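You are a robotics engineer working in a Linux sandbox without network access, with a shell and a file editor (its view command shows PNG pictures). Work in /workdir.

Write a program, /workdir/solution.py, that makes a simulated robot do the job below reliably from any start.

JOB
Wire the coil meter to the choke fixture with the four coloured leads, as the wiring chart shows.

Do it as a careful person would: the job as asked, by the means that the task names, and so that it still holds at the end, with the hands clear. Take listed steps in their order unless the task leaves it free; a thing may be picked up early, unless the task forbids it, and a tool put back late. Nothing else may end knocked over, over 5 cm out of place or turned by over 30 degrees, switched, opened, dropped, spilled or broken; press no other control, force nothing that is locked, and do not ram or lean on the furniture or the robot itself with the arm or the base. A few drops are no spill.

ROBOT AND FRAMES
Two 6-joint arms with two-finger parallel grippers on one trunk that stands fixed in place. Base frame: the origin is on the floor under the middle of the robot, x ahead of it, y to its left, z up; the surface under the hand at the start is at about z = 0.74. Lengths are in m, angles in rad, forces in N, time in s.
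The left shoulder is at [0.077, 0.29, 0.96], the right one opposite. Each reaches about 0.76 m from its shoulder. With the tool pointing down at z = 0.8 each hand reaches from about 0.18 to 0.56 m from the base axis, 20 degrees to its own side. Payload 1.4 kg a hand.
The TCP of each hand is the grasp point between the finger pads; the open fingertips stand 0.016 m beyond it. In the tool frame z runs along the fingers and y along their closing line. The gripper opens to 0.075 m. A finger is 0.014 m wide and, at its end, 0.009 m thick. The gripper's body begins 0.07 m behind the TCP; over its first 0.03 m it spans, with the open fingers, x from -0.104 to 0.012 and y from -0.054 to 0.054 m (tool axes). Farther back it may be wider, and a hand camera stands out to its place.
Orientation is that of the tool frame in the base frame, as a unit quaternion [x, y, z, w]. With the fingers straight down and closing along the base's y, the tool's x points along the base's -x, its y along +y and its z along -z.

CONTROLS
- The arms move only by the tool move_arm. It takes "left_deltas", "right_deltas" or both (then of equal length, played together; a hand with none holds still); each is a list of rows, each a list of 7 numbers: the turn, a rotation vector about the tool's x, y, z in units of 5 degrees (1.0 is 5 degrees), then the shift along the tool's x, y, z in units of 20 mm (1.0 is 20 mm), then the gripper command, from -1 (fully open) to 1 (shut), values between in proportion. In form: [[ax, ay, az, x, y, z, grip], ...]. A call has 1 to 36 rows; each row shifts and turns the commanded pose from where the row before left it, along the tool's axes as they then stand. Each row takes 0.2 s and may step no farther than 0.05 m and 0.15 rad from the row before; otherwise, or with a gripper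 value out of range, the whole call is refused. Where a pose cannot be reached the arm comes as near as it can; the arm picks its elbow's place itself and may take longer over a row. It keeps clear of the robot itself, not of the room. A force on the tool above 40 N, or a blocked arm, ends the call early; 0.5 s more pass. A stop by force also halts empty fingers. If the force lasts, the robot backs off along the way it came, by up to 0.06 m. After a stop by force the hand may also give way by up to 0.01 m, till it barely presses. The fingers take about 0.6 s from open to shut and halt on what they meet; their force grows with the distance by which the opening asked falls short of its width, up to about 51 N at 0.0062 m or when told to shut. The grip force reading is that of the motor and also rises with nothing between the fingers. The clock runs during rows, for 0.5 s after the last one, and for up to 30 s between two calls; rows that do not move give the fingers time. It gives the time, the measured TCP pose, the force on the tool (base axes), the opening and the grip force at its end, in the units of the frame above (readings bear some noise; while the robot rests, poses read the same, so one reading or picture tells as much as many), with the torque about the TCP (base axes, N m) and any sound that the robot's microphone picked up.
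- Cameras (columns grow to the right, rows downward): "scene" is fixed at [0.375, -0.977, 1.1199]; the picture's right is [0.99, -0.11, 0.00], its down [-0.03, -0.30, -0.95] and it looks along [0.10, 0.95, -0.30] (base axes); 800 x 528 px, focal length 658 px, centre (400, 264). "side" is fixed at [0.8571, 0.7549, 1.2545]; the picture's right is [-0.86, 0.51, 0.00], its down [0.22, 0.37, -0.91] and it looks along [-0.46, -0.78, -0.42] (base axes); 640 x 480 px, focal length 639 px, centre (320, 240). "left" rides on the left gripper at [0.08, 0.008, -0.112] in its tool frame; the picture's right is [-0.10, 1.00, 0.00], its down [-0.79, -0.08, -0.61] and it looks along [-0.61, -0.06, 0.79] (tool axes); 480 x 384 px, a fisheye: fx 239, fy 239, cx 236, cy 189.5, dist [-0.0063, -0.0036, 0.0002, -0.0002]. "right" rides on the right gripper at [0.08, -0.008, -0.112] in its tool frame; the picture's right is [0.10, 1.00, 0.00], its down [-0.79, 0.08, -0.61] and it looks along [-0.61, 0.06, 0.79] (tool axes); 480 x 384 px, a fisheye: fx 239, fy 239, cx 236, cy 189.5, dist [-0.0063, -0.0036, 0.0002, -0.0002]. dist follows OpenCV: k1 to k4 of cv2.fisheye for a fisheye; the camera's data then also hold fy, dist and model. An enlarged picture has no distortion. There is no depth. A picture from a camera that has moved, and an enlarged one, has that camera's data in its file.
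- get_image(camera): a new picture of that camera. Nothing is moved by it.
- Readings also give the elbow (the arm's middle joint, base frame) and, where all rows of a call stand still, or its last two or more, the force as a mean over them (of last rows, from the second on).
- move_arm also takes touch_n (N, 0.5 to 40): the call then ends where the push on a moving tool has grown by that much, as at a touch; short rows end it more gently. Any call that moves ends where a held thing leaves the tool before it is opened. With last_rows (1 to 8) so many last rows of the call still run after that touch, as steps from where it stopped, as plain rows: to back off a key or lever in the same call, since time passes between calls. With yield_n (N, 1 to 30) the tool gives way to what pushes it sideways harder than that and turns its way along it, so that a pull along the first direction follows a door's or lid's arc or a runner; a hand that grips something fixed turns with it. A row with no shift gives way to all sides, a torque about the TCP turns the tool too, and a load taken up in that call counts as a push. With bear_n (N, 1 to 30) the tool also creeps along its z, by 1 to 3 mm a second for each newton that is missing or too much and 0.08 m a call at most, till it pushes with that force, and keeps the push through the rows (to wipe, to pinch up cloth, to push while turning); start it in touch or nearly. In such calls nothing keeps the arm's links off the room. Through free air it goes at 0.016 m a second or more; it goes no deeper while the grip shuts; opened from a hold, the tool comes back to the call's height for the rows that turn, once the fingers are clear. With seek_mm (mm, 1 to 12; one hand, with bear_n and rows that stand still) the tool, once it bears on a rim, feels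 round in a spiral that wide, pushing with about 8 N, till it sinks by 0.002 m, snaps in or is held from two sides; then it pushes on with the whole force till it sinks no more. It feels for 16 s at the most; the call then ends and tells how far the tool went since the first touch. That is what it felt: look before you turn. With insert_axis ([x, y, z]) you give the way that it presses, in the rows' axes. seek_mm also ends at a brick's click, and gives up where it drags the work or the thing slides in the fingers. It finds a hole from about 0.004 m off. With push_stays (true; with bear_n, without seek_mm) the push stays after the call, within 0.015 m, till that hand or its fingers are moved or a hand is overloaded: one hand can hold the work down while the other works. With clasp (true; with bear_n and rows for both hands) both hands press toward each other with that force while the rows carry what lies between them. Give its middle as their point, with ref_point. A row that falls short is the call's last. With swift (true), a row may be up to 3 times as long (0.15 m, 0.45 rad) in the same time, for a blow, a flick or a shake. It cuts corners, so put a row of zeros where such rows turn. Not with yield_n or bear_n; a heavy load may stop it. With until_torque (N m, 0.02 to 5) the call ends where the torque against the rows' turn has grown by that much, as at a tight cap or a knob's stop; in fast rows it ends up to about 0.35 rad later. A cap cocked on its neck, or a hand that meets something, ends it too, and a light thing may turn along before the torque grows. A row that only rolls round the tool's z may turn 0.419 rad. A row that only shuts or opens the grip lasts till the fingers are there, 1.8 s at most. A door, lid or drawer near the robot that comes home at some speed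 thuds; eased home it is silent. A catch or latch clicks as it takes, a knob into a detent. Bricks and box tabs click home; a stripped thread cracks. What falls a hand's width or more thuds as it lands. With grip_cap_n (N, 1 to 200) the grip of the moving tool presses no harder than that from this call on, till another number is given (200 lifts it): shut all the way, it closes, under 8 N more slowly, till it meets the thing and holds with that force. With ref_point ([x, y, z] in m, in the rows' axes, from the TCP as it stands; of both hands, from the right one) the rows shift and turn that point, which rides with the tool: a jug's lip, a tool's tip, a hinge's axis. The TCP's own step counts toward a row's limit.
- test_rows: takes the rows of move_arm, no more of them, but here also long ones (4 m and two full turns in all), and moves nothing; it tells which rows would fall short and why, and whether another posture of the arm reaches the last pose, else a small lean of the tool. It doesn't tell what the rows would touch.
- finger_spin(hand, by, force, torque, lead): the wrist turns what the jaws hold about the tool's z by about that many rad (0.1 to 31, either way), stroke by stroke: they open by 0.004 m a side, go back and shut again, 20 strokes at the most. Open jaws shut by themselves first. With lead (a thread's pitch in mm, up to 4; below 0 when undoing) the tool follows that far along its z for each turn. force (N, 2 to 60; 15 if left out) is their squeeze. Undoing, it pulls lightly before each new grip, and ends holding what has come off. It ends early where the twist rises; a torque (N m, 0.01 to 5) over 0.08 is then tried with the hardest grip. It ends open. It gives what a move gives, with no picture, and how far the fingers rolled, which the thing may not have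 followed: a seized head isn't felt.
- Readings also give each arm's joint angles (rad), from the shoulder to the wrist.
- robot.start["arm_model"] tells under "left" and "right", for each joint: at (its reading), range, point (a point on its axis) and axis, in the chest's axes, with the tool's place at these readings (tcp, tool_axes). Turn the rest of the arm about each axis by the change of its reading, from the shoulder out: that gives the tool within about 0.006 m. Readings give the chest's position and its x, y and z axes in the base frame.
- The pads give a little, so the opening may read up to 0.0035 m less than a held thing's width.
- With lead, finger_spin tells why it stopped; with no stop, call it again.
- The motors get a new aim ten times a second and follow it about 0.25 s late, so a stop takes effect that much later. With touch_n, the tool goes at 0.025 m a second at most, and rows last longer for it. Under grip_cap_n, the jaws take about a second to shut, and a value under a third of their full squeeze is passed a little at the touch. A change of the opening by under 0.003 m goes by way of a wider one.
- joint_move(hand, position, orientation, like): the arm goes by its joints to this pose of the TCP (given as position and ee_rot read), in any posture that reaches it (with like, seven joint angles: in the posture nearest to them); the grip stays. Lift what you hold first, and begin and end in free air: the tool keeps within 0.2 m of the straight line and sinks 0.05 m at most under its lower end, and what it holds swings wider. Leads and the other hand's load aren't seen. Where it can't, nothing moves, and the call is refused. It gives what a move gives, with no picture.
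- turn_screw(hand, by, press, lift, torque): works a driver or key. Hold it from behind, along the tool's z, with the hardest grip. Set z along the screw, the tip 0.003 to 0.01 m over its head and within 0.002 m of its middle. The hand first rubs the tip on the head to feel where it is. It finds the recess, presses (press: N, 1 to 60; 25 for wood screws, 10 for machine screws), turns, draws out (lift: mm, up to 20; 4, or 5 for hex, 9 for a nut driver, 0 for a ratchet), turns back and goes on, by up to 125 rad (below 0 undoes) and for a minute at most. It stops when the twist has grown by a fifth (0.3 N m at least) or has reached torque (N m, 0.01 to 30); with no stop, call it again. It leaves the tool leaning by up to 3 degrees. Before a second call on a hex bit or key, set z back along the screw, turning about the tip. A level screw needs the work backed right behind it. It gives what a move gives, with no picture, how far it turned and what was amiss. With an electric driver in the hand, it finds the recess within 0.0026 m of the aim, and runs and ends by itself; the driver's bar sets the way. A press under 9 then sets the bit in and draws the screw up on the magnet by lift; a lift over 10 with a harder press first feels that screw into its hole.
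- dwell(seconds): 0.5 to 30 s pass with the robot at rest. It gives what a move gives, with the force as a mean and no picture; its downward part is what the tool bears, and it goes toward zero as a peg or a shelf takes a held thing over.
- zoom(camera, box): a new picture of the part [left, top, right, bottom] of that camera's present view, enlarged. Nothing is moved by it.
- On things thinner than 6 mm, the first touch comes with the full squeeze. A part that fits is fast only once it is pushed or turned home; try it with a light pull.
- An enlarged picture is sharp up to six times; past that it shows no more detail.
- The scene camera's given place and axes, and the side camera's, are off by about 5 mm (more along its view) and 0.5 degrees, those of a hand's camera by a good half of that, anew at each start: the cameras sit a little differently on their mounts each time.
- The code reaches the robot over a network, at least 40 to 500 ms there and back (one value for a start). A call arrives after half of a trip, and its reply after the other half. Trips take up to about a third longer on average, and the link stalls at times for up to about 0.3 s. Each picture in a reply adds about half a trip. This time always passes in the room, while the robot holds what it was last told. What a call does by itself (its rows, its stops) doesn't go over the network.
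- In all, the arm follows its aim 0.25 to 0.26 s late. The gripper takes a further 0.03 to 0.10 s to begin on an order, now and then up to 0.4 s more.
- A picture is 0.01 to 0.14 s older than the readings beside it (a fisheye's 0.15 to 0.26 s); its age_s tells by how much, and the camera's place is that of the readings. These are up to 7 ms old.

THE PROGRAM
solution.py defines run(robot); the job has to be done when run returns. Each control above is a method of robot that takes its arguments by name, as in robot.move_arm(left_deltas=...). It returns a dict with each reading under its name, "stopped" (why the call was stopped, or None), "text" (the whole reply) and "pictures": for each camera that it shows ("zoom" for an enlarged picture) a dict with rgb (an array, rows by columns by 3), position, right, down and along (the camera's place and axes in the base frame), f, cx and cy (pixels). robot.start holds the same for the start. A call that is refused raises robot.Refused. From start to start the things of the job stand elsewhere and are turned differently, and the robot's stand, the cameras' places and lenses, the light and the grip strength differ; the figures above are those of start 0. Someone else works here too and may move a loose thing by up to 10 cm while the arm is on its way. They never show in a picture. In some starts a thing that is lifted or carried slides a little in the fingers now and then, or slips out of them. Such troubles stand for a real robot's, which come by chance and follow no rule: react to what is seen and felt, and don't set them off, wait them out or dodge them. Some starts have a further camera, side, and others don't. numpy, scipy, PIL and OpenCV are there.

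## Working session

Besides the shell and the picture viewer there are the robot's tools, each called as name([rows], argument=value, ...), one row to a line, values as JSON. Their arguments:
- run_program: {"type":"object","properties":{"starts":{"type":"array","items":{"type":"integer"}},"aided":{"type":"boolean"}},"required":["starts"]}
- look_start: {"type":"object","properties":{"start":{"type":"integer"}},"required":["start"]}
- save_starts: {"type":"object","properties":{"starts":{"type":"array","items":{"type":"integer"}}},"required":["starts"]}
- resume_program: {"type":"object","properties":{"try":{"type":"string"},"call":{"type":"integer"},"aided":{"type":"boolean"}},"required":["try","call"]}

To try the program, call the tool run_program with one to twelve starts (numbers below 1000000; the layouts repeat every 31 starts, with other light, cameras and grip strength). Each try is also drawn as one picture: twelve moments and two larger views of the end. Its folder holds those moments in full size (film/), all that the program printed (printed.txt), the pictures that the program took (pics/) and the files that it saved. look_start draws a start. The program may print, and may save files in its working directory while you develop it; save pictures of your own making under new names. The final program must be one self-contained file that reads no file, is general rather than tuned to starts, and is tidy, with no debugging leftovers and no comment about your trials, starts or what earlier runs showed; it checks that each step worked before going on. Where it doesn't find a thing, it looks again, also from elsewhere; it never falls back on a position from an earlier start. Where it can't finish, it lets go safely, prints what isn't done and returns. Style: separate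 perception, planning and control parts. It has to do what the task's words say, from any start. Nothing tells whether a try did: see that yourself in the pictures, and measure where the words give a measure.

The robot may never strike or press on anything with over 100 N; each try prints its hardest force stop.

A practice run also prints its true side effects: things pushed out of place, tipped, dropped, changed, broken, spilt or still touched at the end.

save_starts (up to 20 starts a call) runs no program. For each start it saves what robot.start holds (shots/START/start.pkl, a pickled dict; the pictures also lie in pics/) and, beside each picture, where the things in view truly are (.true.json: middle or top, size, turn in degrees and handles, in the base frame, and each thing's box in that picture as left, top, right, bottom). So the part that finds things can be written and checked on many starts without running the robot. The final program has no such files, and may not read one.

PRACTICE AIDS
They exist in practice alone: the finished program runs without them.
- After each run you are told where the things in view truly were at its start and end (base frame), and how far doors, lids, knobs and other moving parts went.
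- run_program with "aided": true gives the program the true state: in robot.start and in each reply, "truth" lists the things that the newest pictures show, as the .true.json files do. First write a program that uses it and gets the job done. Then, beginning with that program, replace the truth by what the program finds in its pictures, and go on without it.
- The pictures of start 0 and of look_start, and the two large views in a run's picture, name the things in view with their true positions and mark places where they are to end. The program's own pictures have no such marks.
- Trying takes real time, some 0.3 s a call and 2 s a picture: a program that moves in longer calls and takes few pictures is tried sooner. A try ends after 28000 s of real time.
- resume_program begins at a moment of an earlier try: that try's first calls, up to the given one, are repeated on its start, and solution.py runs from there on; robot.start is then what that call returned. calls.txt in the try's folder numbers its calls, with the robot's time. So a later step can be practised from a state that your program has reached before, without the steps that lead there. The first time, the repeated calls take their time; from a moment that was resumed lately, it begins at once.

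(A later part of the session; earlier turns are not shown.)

```bash
cd /workdir; ls; ls src tmp | head -120; wc -l src/*; cat src/p70_cell.py
```

```text
pics
runs
shots
solution.py
src
start0
tmp
src:
p00_head.py
p05_chain.py
p10_view.py
p20_panels.py
p30_plugs.py
p40_chart.py
p45_estimate.py
p50_room.py
p55_grips.py
p60_hand.py
p70_cell.py
p75_handling.py
p80_job.py
p90_dev.py

tmp:
__pycache__
a.png
b.png
base.py
build.py
cam.py
dr.py
dr.sh
e.py
e1.py
e10.py
e11.py
e12.py
e13.py
e14.py
e2.py
e3.py
e4.py
e40.py
e41.py
e42.py
e43.py
e44.py
e45.py
e46.py
e5.py
e6.py
e7.py
e8.py
e9.py
ed.py
exp1.py
exp2.py
exp9.py
f11.png
f23.png
kin.py
lg.sh
lib.py
m.py
mont.py
mv.py
off.pkl
show.py
src_v1
src_v2
src_v3
src_v4
src_v5
src_v6
src_v7
src_v8
src_v9
st.py
t1.py
t10.py
t11.py
t12.py
t13.py
t14.py
t15.py
t16.py
t17.py
t18.py
t2.py
t20.py
t21.py
t22.py
t23.py
t24.py
t25.npy
t25.py
t26.py
t27.py
t3.py
t30.py
t31.py
t32.py
t33.py
t34.py
t35.py
t4.py
t40.py
t41.py
t42.py
t43.py
t44.py
t5.py
t6.py
t7.py
t8.py
t9.py
    98 src/p00_head.py
    63 src/p05_chain.py
   150 src/p10_view.py
   253 src/p20_panels.py
   307 src/p30_plugs.py
    83 src/p40_chart.py
    68 src/p45_estimate.py
   179 src/p50_room.py
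   312 src/p55_grips.py
   240 src/p60_hand.py
   323 src/p70_cell.py
   329 src/p75_handling.py
   230 src/p80_job.py
    92 src/p90_dev.py
  2727 total


# ======================================================================
# Control: looking and getting about
# ======================================================================

class CannotFinish(Exception):
    """Something that the job needs was not found."""


class Cell:
    """What is known about the bench, and the moves and looks that keep it up to date."""

    def __init__(self, robot):
        self.robot = robot
        self.estimate = Estimate()
        self.hands = [Hand(robot, side, self.estimate) for side in ("left", "right")]
        self.unparked = set(self.hands)
        self.wiring = self.bench = None
        self.lying = {colour: [] for colour in COLOURS}
        self.cables = {colour: np.zeros((0, 3)) for colour in COLOURS}
        self.standing, self.caught, self.disturbed = {}, {}, {}

    def socket(self, colour, kind, box=None):
        return (box or self.estimate.box(kind)).apply(socket_place(self.wiring[colour][kind]))

    def mate(self, colour, kind):
        """Where the other end of a lead is plugged in, if it is."""
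        other = next(other for other in KINDS if other is not kind)
        return self.socket(colour, other) if (colour, other) in self.standing else None

    def room(self, colour=None, kind=None):
        """The obstacles, less the cable of a lead in work and its plug on a box."""
        return Room({kind: self.estimate.box(kind) for kind in self.estimate.found},
                    [upright_plug(self.socket(*end), 0, 0) for end in self.standing if end != (colour, kind)],
                    [track.pose for tracks in self.lying.values() for track in tracks],
                    np.vstack([points for other, points in self.cables.items() if other != colour]))

    def box_near(self, point):
        return min(KINDS, key=lambda kind: np.linalg.norm(self.estimate.box(kind).p - point))

    def other(self, hand):
        return next(other for other in self.hands if other is not hand)

    def hands_near(self, point):
        return sorted(self.hands, key=lambda hand: np.linalg.norm(hand.chain.points[0] - point))

    def way(self, hand, goal, *onward, height=0.03):
        """A hand's path over all that is in the way to a pose, and on through others."""
        far = np.linalg.norm((goal.p - hand.pose.p)[:2]) > 0.16
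        path = hand.route(self.room(), hand.pose, goal, max(hand.opening, hand.width),
                          BENCH + max(height, 0.15 * far))
        return path + [q for a, b in itertools.pairwise([goal, *onward]) for q in hand.line(a, b)]

    def make_way(self, hand):
        for other in self.unparked - {hand}:
            self.park(other)
        self.unparked.add(hand)

    def cross(self, hand, goal):
        self.unparked.add(hand)
        if hand.follow(self.way(hand, goal), clear=True):
            return True
        if "other arm" in hand.reply["text"]:
            hand.glide(hand.pose.shifted([0, 0.06 * hand.sign, 0.03]))
        return hand.follow(self.way(hand, goal), clear=True)

    def travel(self, hand, goal):
        """Bring an empty hand to a pose, with the other hand parked."""
        self.make_way(hand)
        return self.cross(hand, goal)

    def carry(self, hand, goal, *onward, height=0.03):
        self.make_way(hand)
        return hand.carry(self.way(hand, goal, *onward, height=height))

    def park(self, hand):
        shoulder = hand.chain.points[0]
        outward = hand.sign * np.radians(50)
        place = shoulder * [1, 1, 0] + 0.26 * bearing(outward) + (BENCH + 0.25) * UP
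        self.cross(hand, Pose(place, tool_axes(outward, 0.15)))
        self.unparked.discard(hand)

    def go_to_see(self, hand, target, distance, **wishes):
        pose = hand.viewpoint(self.room(), np.array(target), distance, **wishes)
        note("go_to_see", hand.side, target, pose and pose.p)  # DEV
        return pose is not None and self.travel(hand, pose)

    def take_in(self, hand, kind, sighting):
        """Learn from a sighting of a box; gives that box's pose as seen, or None."""
        if sighting is None or sighting.met < 100:
            note("no sighting", kind.name, sighting and sighting.met)  # DEV
            return None
        seen = hand.pose.inverse() @ sighting.pose
        if not self.estimate.observe(hand.side, hand.chain, hand.reading, kind,
                                     sighting._replace(pose=seen)):
            return None
        return hand.pose @ seen

    def measure(self, hand, kind):
        """Measure a box from where a hand is; if it is not where expected, search the view."""
        def closely(guess):
            view = hand.look(guess.p, 0.25)
            return self.take_in(hand, kind, measure_box(view, kind, guess, 0.04)) is not None

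        if kind in self.estimate.found and closely(self.estimate.box(kind)):
            return True
        rough = find_box(hand.look(), kind)
        return rough is not None and closely(rough.pose)

    def locate_box(self, kind, hands):
        """Look for a box, where it was last seen first and then all over the bench."""
        places = [self.estimate.box(kind).p] if kind in self.estimate.found else []
        places += [(x, y, kind.top) for x in (0.45, 0.55, 0.35) for y in (0, 0.2, -0.2)]
        for place, hand in itertools.product(places, hands):
            if self.go_to_see(hand, place, 0.28, tilts=(25, 35, 15)) and self.measure(hand, kind):
                return
        raise CannotFinish(f"the {kind.name} was not found")

    def view_of_box(self, hand, kind, point, span, by_labels):
        """A close view round a point, and a box's pose as that view shows it (or None)."""
        view, box = hand.look(point, span), self.estimate.box(kind)
        sighting = (measure_box(view, kind, box, 0.03) if by_labels
                    else fit_box(view, kind, align_box(view, kind, box, 0.01)))
        box = self.take_in(hand, kind, sighting)
        return view.placed(hand.pose @ hand.mount), box

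    def hold_down(self, hand, kind):
        """Press a box onto the bench with shut fingers; gives the place where the hand rests."""
        def steadying():
            return steadying_pose(hand, self.room(), self.estimate.box(kind), self.other(hand).pose)

        tool = steadying()
        if tool and self.cross(hand, tool.shifted(0.08 * UP)) and self.measure(hand, kind):
            tool, hand.opening = steadying() or tool, 0
            hand.glide(tool.shifted(0.015 * UP))
            hand.touch_down(tool)
            hand.press(hand.pose.apply([0, 0, FINGERTIP]), [(0, STEADYING_FORCE)])
            note("HOLD", hand.side, tool.p, hand.pose.p, hand.force, hands_apart(tool, self.other(hand).pose))  # DEV
        else:
            self.park(hand)
        return hand.pose.p

    def push_box(self, kind, home):
        """Give a box one push towards where it stood; False if no hand can."""
        box, room = self.estimate.box(kind), self.room()
        for (point, direction, length), hand in itertools.product(box_pushes(box, home), self.hands_near(box.p)):
            tool = pushing_pose(hand, room, point, direction)
            if tool:
                note("PUSH", hand.side, box.local(point), direction, length)  # DEV
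                hand.opening = 0
                if self.travel(hand, tool.shifted(0.05 * UP)) and hand.glide(tool):
                    hand.shove(point, direction, length + 0.01)
                hand.opening = PASSING_OPENING
                self.locate_box(kind, [hand])
                return True
        return False

    def put_back(self):
        """Push back the boxes that freeing a lead has moved much, for as long as that helps."""
        for kind, home in self.disturbed.items():
            for most in (0.85, 0.65, 0.65, 0.65):
                amiss = misplacement(self.estimate.box(kind), home)
                note("PUT", kind.name, amiss, box_middle(self.estimate.box(kind)) - box_middle(home), np.degrees(self.estimate.box(kind).gap(home)[1]))  # DEV
                if (amiss < most or not self.push_box(kind, home)
                        or misplacement(self.estimate.box(kind), home) > amiss - 0.03):
                    break

    def locate_camera(self, hand):
        place = locate_camera(hand.look(hand.pose.p, 0.16).placed(hand.mount), hand.width)
        note("camera", hand.side, hand.mount.p * 1e3, place is not None and place * 1e3)  # DEV
        if place is not None:
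            hand.mount.p = place
        return place is not None

    def chart_views(self):
        """Pictures that may show the chart: from the fixed cameras, then from the hands."""
        def with_closer(camera, view):
            yield view
            extent = chart_extent(view)
            if extent is not None:
                yield View(enlarged(self.robot, camera, view, *extent)).placed(view.pose)

        for camera in ("scene", "side"):
            if camera in self.robot.start["pictures"]:
                yield from with_closer(camera, View(self.robot.start["pictures"][camera]))
        behind = self.estimate.box(FIXTURE).p * [0, 1, 0] + [self.estimate.box(METER).p[0] + 0.27, 0, 0]
        for aside, distance in itertools.product((-0.08, 0.12, -0.28, 0.32), (0.48, 0.56)):
            target = behind + [0, aside, BENCH + 0.12]
            hand = self.hands_near(target)[0]
            if self.go_to_see(hand, target, distance, tilts=(52, 45, 60)):
                yield from with_closer(hand.side, hand.look())

    def loose_count(self, colour):
        return sum((colour, kind) not in self.standing for kind in KINDS)

    def remember(self, colour, tracks):
        """Put plugs just seen in the place of those known before."""
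        others = [old for old in self.lying[colour]
                  if all(np.linalg.norm(old.pose.p - new.pose.p) > 0.02 for new in tracks)]
        self.lying[colour] = (tracks + others)[:self.loose_count(colour)]

    def forget(self, colour, track):
        self.lying[colour] = [other for other in self.lying[colour]
                              if np.linalg.norm(other.pose.p - track.pose.p) > 0.01]

    def plug_places(self, view, colour):
        """Where a wide view may show loose plugs of a lead."""
        room, eye = self.room(), view.pose.p
        plugged = [self.socket(*end) + up * UP for end in self.standing if end[0] == colour
                   for up in (0.005, 0.02, 0.035)]
        places = [room.resting_place(eye, ray) for ray in thick_spots(view, colour)
                  if all(np.linalg.norm(np.cross(ray, point - eye)) > 0.011 for point in plugged)]
        return [place for place in places if place is not None]

    def notice_leads(self, view):
        """Bring what is known of all loose plugs and cables up to date with a wide view."""
        for colour in COLOURS:
            old = self.cables[colour]
            self.cables[colour] = np.vstack([old[~view.shows(view.project(old))], cable_points(view, colour)])
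            places = self.plug_places(view, colour) if self.loose_count(colour) else []
            found = distinct(plug_near(view, colour, place, 0.002, 0.02, 0.8) for place in places)
            self.remember(colour, found)
            note("noticed", colour, [(t.pose.p, heading(t.pose.R[:, 2]) * 57.3) for t in found]) if found else 0  # DEV

    def caught_at(self, colour, hand):
        """Where a lead runs under or onto a box, nearest to its outer front corner; None if it lies free."""
        plugs, room = [track.pose.p for track in self.lying[colour]], self.room()
        runs = cable_runs(self.cables[colour], plugs) if len(plugs) == 2 else []
        gaps = [room.distances(run + 0.01 * UP, room.boxes) for run in runs]
        ends = [run[gap.argmin()] for run, gap in zip(runs, gaps)]
        if runs and min(map(np.min, gaps)) < (0.01 if len(runs) == 2 else -0.005):
            corner = self.estimate.box(self.box_near(ends[0])).apply([BOX_FRONT, hand.sign * BOX_HALF, 0])
            return min(ends, key=lambda end: np.linalg.norm(end - corner))
        return None

    def side_places(self):
        """Where to look for leads: beside and between the boxes, nearer and farther."""
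        middle = np.mean([self.estimate.box(kind).p for kind in KINDS], axis=0) * [1, 1, 0]
        return [middle + [x, y, BENCH] for x in (-0.08, -0.17, 0.03) for y in (0.38, -0.38, 0)]

    def locate_plugs(self, colour):
        """The loose plugs of a lead, looked for where last seen first and then all over."""
        known, found = [track.pose.p for track in self.lying[colour]], []
        around = sorted(self.side_places(), key=lambda place: sum(np.linalg.norm(place - p) for p in known))
        for count, place in enumerate(known + around, -len(known)):
            if len(found) >= self.loose_count(colour) or (found and count >= 2):
                break
            distance = 0.22 if count < 0 else 0.33
            hand = next((h for h in self.hands_near(place) if self.go_to_see(h, place, distance)), None)
            if hand:
                view = hand.look()
                self.notice_leads(view)
                found = self.measure_plugs(hand, colour, self.plug_places(view, colour), found)
                self.remember(colour, found)
        return found

    def measure_plugs(self, hand, colour, places, tracks):
        """Some plugs, and those that closer pictures show at some places or right beside them."""
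        def beside_first():
            return [track.pose.apply([0, aside, 0]) for track in tracks[:1] for aside in (-0.016, 0.016)]

        view = None
        for place in places[:4]:
            if len(tracks) < self.loose_count(colour):
                if view is None or not view.shows(view.project(place), 70):
                    view = hand.look(place, 0.15)
                tracks = distinct([*tracks, plug_near(view, colour, place, 0.003, 0.12, 0.8)
                                   or plug_near(view, colour, place, 0.02, 0.6, 0.65)])
        for place in beside_first() if view and len(tracks) < self.loose_count(colour) else ():
            tracks = distinct([*tracks, plug_near(view, colour, place, 0.003, 0.12, 0.65)])
        return tracks[:self.loose_count(colour)]

    def inspect(self, kind):
        """Look at the plugs on a box, from several sides if need be, and note how each sits."""
        gaps = {colour: np.inf for colour in COLOURS if (colour, kind) in self.standing}
        for swing, hand in itertools.product((0, 0.45, -0.45), self.hands_near(self.estimate.box(kind).p)):
            middle = self.estimate.box(kind).p + 0.012 * UP
            doubtful = [colour for colour, gap in gaps.items() if gap > SEATED_GAP]
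            if doubtful and self.go_to_see(hand, middle, 0.3, tilts=(42, 35, 50), swing=swing):
                view, box = self.view_of_box(hand, kind, middle, 0.23, True)
                if box is None:
                    self.measure(hand, kind)
                for colour in doubtful if box else ():
                    gap = standing_gap(view, colour, self.socket(colour, kind, box))
                    note("CHECK", colour, kind.name, gap and gap * 1e3, truth(colour))  # DEV
                    if gap is not None:
                        gaps[colour] = min(gaps[colour], gap)
        for colour, gap in gaps.items():
            self.standing[colour, kind] = gap
            if np.isinf(gap):
                del self.standing[colour, kind]

    def survey(self):
        """Find the boxes, calibrate both hands on them, read the chart and find the leads."""
        for hand, kind in zip(self.hands, KINDS):
            self.locate_camera(hand)
            self.measure(hand, kind)
        for kind in KINDS:
            if kind not in self.estimate.found:
                self.locate_box(kind, self.hands)
        mat = [self.estimate.box(kind).p[None] for kind in KINDS]
        for hand, place, kinds in zip(self.hands, self.side_places(), (KINDS[::-1], KINDS)):
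            for kind in kinds:
                if self.go_to_see(hand, self.estimate.box(kind).p, 0.24, tilts=(30, 40, 20)):
                    self.measure(hand, kind)
            farther = place + [0.14, -0.06 * hand.sign, 0]
            for target, distance, tilts in ((place, 0.34, (10, 20, 30)), (farther, 0.4, (28, 35, 20))):
                if self.go_to_see(hand, target, distance, tilts=tilts):
                    view = hand.look()
                    self.notice_leads(view)
                    mat.append(mat_points(view))
            for colour in COLOURS:
                point = self.caught_at(colour, hand)
                if point is not None and self.hands_near(self.lying[colour][0].pose.p)[0] is hand:
                    self.caught[colour] = point
        low, high = np.percentile(np.vstack(mat), [1, 99], axis=0)
        self.bench = Bench(low[0] + 0.005, low[1] + 0.08, high[1] - 0.08)
        note("caught", self.caught, np.array(self.bench) - self.estimate.box(METER).p[[0, 1, 1]])  # DEV
        self.wiring = next(filter(None, map(read_chart, self.chart_views())), None)
        if self.wiring is None:
            raise CannotFinish("the wiring chart could not be read")
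        note("wiring", {c: [k.sockets[i] for k, i in e.items()] for c, e in self.wiring.items()})  # DEV
```

```bash
cd /workdir; cat src/p75_handling.py
```

```text
# ======================================================================
# Control: taking and laying down
# ======================================================================

class Handling:
    """One hand's work with the loose plugs of one lead."""

    def __init__(self, cell, hand, colour):
        self.cell, self.hand, self.colour = cell, hand, colour
        self.held = None

    def take(self, track, grip):
        """Grip a lying plug; False if that failed."""
        cell, hand = self.cell, self.hand
        cell.forget(self.colour, track)
        room, more = cell.room(self.colour), 2 * abs(grip.aside)
        plug = taking_pose(hand, room, track, grip, 0.001) or levelled(track.pose)
        hand.opening = more + next((
            opening for opening in (0.03, 0.024)
            if opening + more <= hand.WIDE
            and room.clearance(grip_pose(plug, grip), opening + more, room.lying + room.boxes) > 0.003), 0.019)
        cell.travel(hand, grip_pose(plug, grip, 0.04))
        return self.close_on(widened(track, [0.001, 0.005, 0.005], [0.12, 0.05]), grip)

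    def close_on(self, track, grip):
        """Set the open fingers down round a plug, guided by the camera, and shut them."""
        hand, room, resting = self.hand, self.cell.room(self.colour), False
        for step in range(7):
            view = hand.look(track.pose.p, 0.075)
            seen = sight_plug(view, self.colour, track, hand.fingers)
            plug = seen and taking_pose(hand, room, seen, grip, -0.002, 0.5)
            if plug is None:
                break
            track, pose, goal = seen, hand.pose, grip_pose(plug, grip)
            while not (step or grip.aside) and hand.opening > 0.02 and leads_beside(view, plug, hand.opening):
                hand.opening -= 0.0055
            play = hand.opening / 2 - PLUG_RADIUS - abs(grip.aside)
            above, aside, along = np.abs(plug.local(pose.p) - plug.local(goal.p))
            askew = pose.gap(goal)[1]
            note("take", resting, along * 1e3, aside * 1e3, above * 1e3, askew * 57.3, plug.p, angle_between(plug.R[:, 2], track.pose.R[:, 2]) * 57.3, truth(self.colour))  # DEV
            astride = resting and aside < play + 0.001
            if astride and aside < 0.003 and along < 0.003 + 0.001 * step and askew < 0.3:
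                opening = hand.opening
                hand.ease(0)
                if hand.holds_plug and (grip.aside or hand.width < 2.1 * PLUG_RADIUS):
                    self.held = squared(pose.inverse() @ levelled(track.pose))
                    return True
                hand.set_opening(max(opening, PASSING_OPENING))
                break
            if astride:
                hand.glide(goal.shifted(0.003 * UP))
            if astride or (not resting and aside < 0.7 * play and askew < 0.1 and above < 0.025):
                resting = hand.touch_down(goal)
                rise = hand.pose.p[2] - goal.p[2]
                if rise > 0.008:
                    break
                track, resting = track._replace(pose=track.pose.shifted(resting * rise * UP)), True
            else:
                resting = False
                if not hand.glide(goal.shifted(0.016 * UP)):
                    break
            track = widened(track, [0.0003, 0.002, 0.003], [0.08, 0.05])
        self.cell.remember(self.colour, [track])
        hand.glide(hand.pose.shifted(0.03 * UP))
        return False

    def take_cable(self, hold, grip):
        """Grip the cable where it lies on the bench; False if that failed."""
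        hand = self.hand
        hand.opening = 0.018
        self.cell.travel(hand, grip_pose(hold, grip, 0.04))
        for _ in range(2):
            hold = cable_at(hand.look(hold.p, 0.09), self.colour, hold)
            if hold is None or not hand.glide(grip_pose(hold, grip, 0.016)):
                return False
        hand.touch_down(grip_pose(hold, grip))
        hand.ease(0)
        note("CABLE", hold.p, hand.pose.p, hand.width * 1e3)  # DEV
        if hand.width < 0.0007:
            self.let_go()
        return hand.opening == 0

    def drag(self, place, grip, length):
        """Lift the held cable until its plug hangs, and lay it down backwards so that the plug trails."""
        tool = grip_pose(place, grip, 0.004)
        self.cell.carry(self.hand, tool.shifted(length * (UP + 0.6 * place.R[:, 2])), tool, height=length + 0.03)
        self.let_go(length)

    def hoist(self, anchor, mate, spot, grip):
        """Draw the held lead out from under or beside a box, and lay its plug on a spot.

        The other hand holds the far side of the box down, and feels if the box comes along.
        """
        cell, hand, tool = self.cell, self.hand, grip_pose(spot, grip)
        helper, kind = cell.other(hand), cell.box_near(anchor)
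        rest = cell.hold_down(helper, kind)
        cell.disturbed.setdefault(kind, cell.estimate.box(kind))

        def held_back():
            helper.read(hand.reply)
            note("HELPER", (helper.pose.p - rest) * 1e3, helper.force)  # DEV
            return hand.force[2] < -MOST_PULL or np.linalg.norm(helper.pose.p - rest) > 0.025

        onward = run_in(hand, cell.room(), tool, spot.R[:, 2])
        freed = hand.carry(hoisting_path(hand, hand.pose, anchor, mate, cell.bench.front, onward), held_back, 0.06)
        if freed:
            hand.touch_down(tool)
        helper.glide(helper.pose.shifted(0.04 * UP))
        helper.opening = helper.WIDE
        self.let_go()
        cell.estimate.loosen()
        cell.locate_box(kind, [hand])
        return freed

    def spread(self):
        """Push apart two plugs that are held side by side on the bench."""
        hand, down = self.hand, self.hand.pose
        hand.set_opening(hand.width + 0.007)
        hand.glide(down.shifted(0.02 * UP), pace=0.3)
        hand.set_opening(0)
        hand.touch_down(down.shifted(0.004 * UP))
        hand.set_opening(0.04)

    def set_down(self, spot, grip):
        """Bring the held plug down on a spot, still holding it; False if it did not get there."""
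        cell, hand = self.cell, self.hand
        tool = grip_pose(spot, grip)
        if not hand.holds_plug or not cell.carry(hand, *run_in(hand, cell.room(), tool, spot.R[:, 2])):
            return False
        hand.touch_down(tool)
        return hand.holds_plug

    def let_go(self, length=0.0):
        """Open the fingers and lift them off; the plug should be this far from them towards the robot."""
        hand = self.hand
        place = on_bench(hand.pose.p) - [0.7 * length, 0, 0]
        self.cell.remember(self.colour, [expected(lying_plug(place, np.pi), [0.01] * 3, [1, 1])])
        hand.ease(max(hand.width, PASSING_OPENING))
        hand.glide(hand.pose.shifted(0.03 * UP))

    def regrip(self, grip):
        """Change to the square grip on a plug just set down, swivelling it against the bench."""
        hand = self.hand
        plug = levelled(hand.pose @ held_pose(grip))
        hand.swivel([grip_pose(plug, Grip(tilt)) for tilt in np.linspace(grip.tilt, -0.08, 6)], plug.p, -3 * UP)
        self.held = held_pose(SQUARE_GRIP)
        note("REGRIP", hand.width * 1e3, hand.pose.p - grip_pose(plug, SQUARE_GRIP).p)  # DEV


# ======================================================================
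# Control: plugging in
# ======================================================================

class Plugging:
    """One hand's work at one socket, with the other hand's camera watching from the side."""

    def __init__(self, cell, hand, colour, kind):
        self.cell, self.hand, self.colour, self.kind = cell, hand, colour, kind
        self.watcher = cell.other(hand)
        self.azimuth = self.held = self.socket = self.watching_poses = None

    def aim_for(self, held):
        """Choose the direction from which to plug in with this grip; False if there is none."""
        cell = self.cell
        self.held, self.socket = held, cell.socket(self.colour, self.kind)
        self.azimuth = plugging_azimuth(self.hand, cell.room(self.colour, self.kind),
                                        cell.estimate.box(self.kind), self.socket, held)
        return self.azimuth is not None

    def tool_over(self, height):
        return plugging_pose(self.socket, self.azimuth, self.held, height)

    def look(self, by_labels=False):
        """The hand's own close view of the socket, and the box in it (None if it is not there)."""
        cell, kind = self.cell, self.kind
        box = cell.estimate.box(kind)
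        plate = cell.socket(self.colour, kind) + box.R @ [BOX_FRONT, 0, -kind.plate]
        view, box = cell.view_of_box(self.hand, kind, 0.42 * (plate + self.hand.pose.p) + 0.16 * box.p,
                                     0.15, by_labels)
        if box is not None:
            self.socket = cell.socket(self.colour, kind, box)
        return view, box

    def watch(self):
        """The watching hand's close view of the socket, placed in the box's frame; or None."""
        view, box = self.cell.view_of_box(self.watcher, self.kind, self.socket + 0.015 * UP, 0.17, False)
        return box and view.placed(box.inverse() @ view.pose)

    def move_watcher(self):
        pose = next(self.watching_poses, None)
        note("watcher", pose and pose.p)  # DEV
        return pose is not None and self.cell.cross(self.watcher, pose)

    def measure_held(self, by_labels):
        """Find where the plug is in the hand, by both cameras; False if the socket is not seen.

        A plug that is held by the very fingertips need not be square between them.
        """
        hand, side_view = self.hand, self.watch()
        view, box = self.look(by_labels)
        if box is None:
            if by_labels or side_view is None:
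                return False
            box, self.socket = self.cell.estimate.box(self.kind), self.cell.socket(self.colour, self.kind)
        fingers = Fingers(Pose(np.zeros(3)), hand.width)
        track = side_view and sight_plug(side_view.placed(hand.pose.inverse() @ box @ side_view.pose), self.colour,
                                         expected(self.held, [0.004, 0.0006, 0.004], [0.015, 0.25]), fingers, 0.5)
        if track is None and self.move_watcher():
            return self.measure_held(False)
        track = track or expected(self.held, [0.0003, 0.0006, 0.003], [0.015, 0.01])
        if held_pose(PLUGGING_GRIP).local(track.pose.p)[0] < -0.003:
            track = widened(track, [0, 0.001, 0], [0.06, 0])
        track = sight_plug(view.placed(hand.mount), self.colour, track, fingers, 0.45) or track
        self.held = track.pose
        return True

    def straighten(self, tip):
        """Set the tip of a slanting plug into the socket, and swivel the plug upright about it."""
        hand, height = self.hand, tip[2] - self.socket[2]
        if height > -0.0015:
            hand.press(tip, [(height + 0.002, 0), (height + 0.003, 2.5)])
        self.held = straightened(self.held)
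        hand.swivel([self.tool_over(-0.005)], self.socket, -3 * (UP + bearing(self.azimuth)))

    def push_in(self, tip):
        """Push the plug down to the socket's first stop, gently until its tip has found the hole."""
        height = tip[2] - self.socket[2]
        depth = height + PIN_LENGTH - FIRST_STOP
        stages = [(height + 0.002, 0), (height + 0.005, 1.5), (depth, 3.5), (depth + 0.002, STAND_FORCE)]
        self.hand.press(tip, [stage for stage in stages if stage[0] > 0], depth)

    def stand(self):
        """Bring the held plug into the socket until it stands there; False if that failed."""
        hand, room = self.hand, self.cell.room(self.colour, self.kind)
        self.watching_poses = itertools.islice(self.watcher.watching_poses(room, self.socket, self.azimuth), 0, 9, 3)
        self.move_watcher()
        misses, pushed, tolerance, most_slant = 0, False, 0.001, 0.13
        for step in range(18):
            if not hand.holds_plug or not self.measure_held(step == 0):
                return False
            tip = tip_of(hand.pose @ self.held)
            height, miss = tip[2] - self.socket[2], np.linalg.norm((tip - self.socket)[:2])
            lean = angle_between((hand.pose @ straightened(self.held)).R[:, 2], -UP)
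            entered = height < -0.003 or (height < -0.0015 and miss < 0.0015)
            note("stand", self.colour, self.kind.name, "tip", (tip - self.socket) @ rotation(self.azimuth * UP) * 1e3, "lean", (hand.pose @ self.held).R[:, 2] @ rotation(self.azimuth * UP)[:, :2] * 57.3, "held", held_pose(PLUGGING_GRIP).local(self.held.p) * 1e3, slant(self.held) * 57.3, truth(self.colour))  # DEV
            if height < -0.007:
                return True
            if pushed and not entered:
                misses, pushed = misses + 1, False
                hand.glide(hand.pose.shifted(0.005 * UP))
                if misses == 3:
                    return False
            elif entered or (height < 0.006 and miss < tolerance and lean < 0.06):
                pushed = slant(self.held) < (0.05 if pushed else most_slant)
                if pushed:
                    self.push_in(tip)
                else:
                    self.straighten(tip)
                    most_slant += 0.03
            elif can_plug(hand, room, self.socket, self.azimuth, self.held) or self.aim_for(self.held):
                hand.settle(self.tool_over(0.012 if height > 0.025 else 0.003))
                tolerance = min(tolerance + 0.00015, 0.002)
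            else:
                return False
        return False

    def come_to(self):
        """Bring the open hand before the plug that stands in the socket; False if it cannot get there."""
        if not self.aim_for(held_pose(PLUGGING_GRIP)):
            return False
        self.hand.opening = PASSING_OPENING
        self.cell.travel(self.hand, self.tool_over(0.01).shifted(-0.03 * bearing(self.azimuth)))
        return self.look(by_labels=True)[1] is not None

    def pull_out(self):
        """Grip the plug in the socket and draw it out; False if the hand does not get it."""
        hand = self.hand
        for _ in range(3):
            hand.glide(self.tool_over(FIRST_STOP - PIN_LENGTH))
            self.look()
            if hand.pose.gap(self.tool_over(FIRST_STOP - PIN_LENGTH))[0] < 0.002:
                break
        hand.set_opening(0)
        level, out = hand.pose.p[2], False
        for force in UNPLUG_FORCE * np.array([1, 1.2, 1.4]):
            if hand.holds_plug and not out:
                hand.press(self.socket, [(-0.002, -0.5 * force), (-0.004, -force)], hand.pose.p[2] - level - 0.022)
                out = hand.pose.p[2] > level + 0.013
                note("PULL", force, (hand.pose.p[2] - level) * 1e3, hand.force, hand.width)  # DEV
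        if not (out and hand.holds_plug):
            hand.ease(PASSING_OPENING)
            hand.glide(hand.pose.shifted(0.015 * UP - 0.035 * bearing(self.azimuth)))
            self.cell.inspect(self.kind)
            return False
        del self.cell.standing[self.colour, self.kind]
        hand.glide(hand.pose.shifted(0.03 * UP))
        return True

    def press_home(self):
        """Grip the standing plug steeply and press it until it snaps in."""
        hand, room = self.hand, self.cell.room(self.colour, self.kind)
        forces = iter((HOME_FORCE, 1.3 * HOME_FORCE, 1.6 * HOME_FORCE))
        gap, moves = FIRST_STOP, 0
        grip = homing_pose(hand, room, self.socket, self.azimuth)
        grip = grip and grip.shifted(-self.socket)
        while grip and moves < 10:
            goal = grip.shifted(self.socket)
            miss, slack = goal.local(hand.pose.p), 0.0006 * max(moves - 2, 0)
            note("home", self.colour, self.kind.name, gap * 1e3, miss * 1e3, truth(self.colour))  # DEV
            if moves == 0 or abs(miss[1]) > 0.0015 + slack or np.linalg.norm(miss) > 0.004 + slack:
                hand.glide(goal)
                moves += 1
            else:
                force = next(forces, None)
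                if force is None:
                    break
                hand.set_opening(0)
                if hand.holds_plug:
                    hand.press(self.socket, [(0.5 * gap, 0.5 * force), (gap, force)], gap)
                hand.set_opening(PASSING_OPENING)
            view, box = self.look()
            gap = box and standing_gap(view, self.colour, self.socket, hand.fingers)
            if gap is None or gap < SEATED_GAP:
                break
        hand.glide(hand.pose.shifted(0.015 * UP - 0.035 * bearing(self.azimuth)))
        note("DONE", self.colour, self.kind.name, gap and gap * 1e3, truth(self.colour))  # DEV
        self.cell.standing[self.colour, self.kind] = FIRST_STOP if gap is None else gap
```

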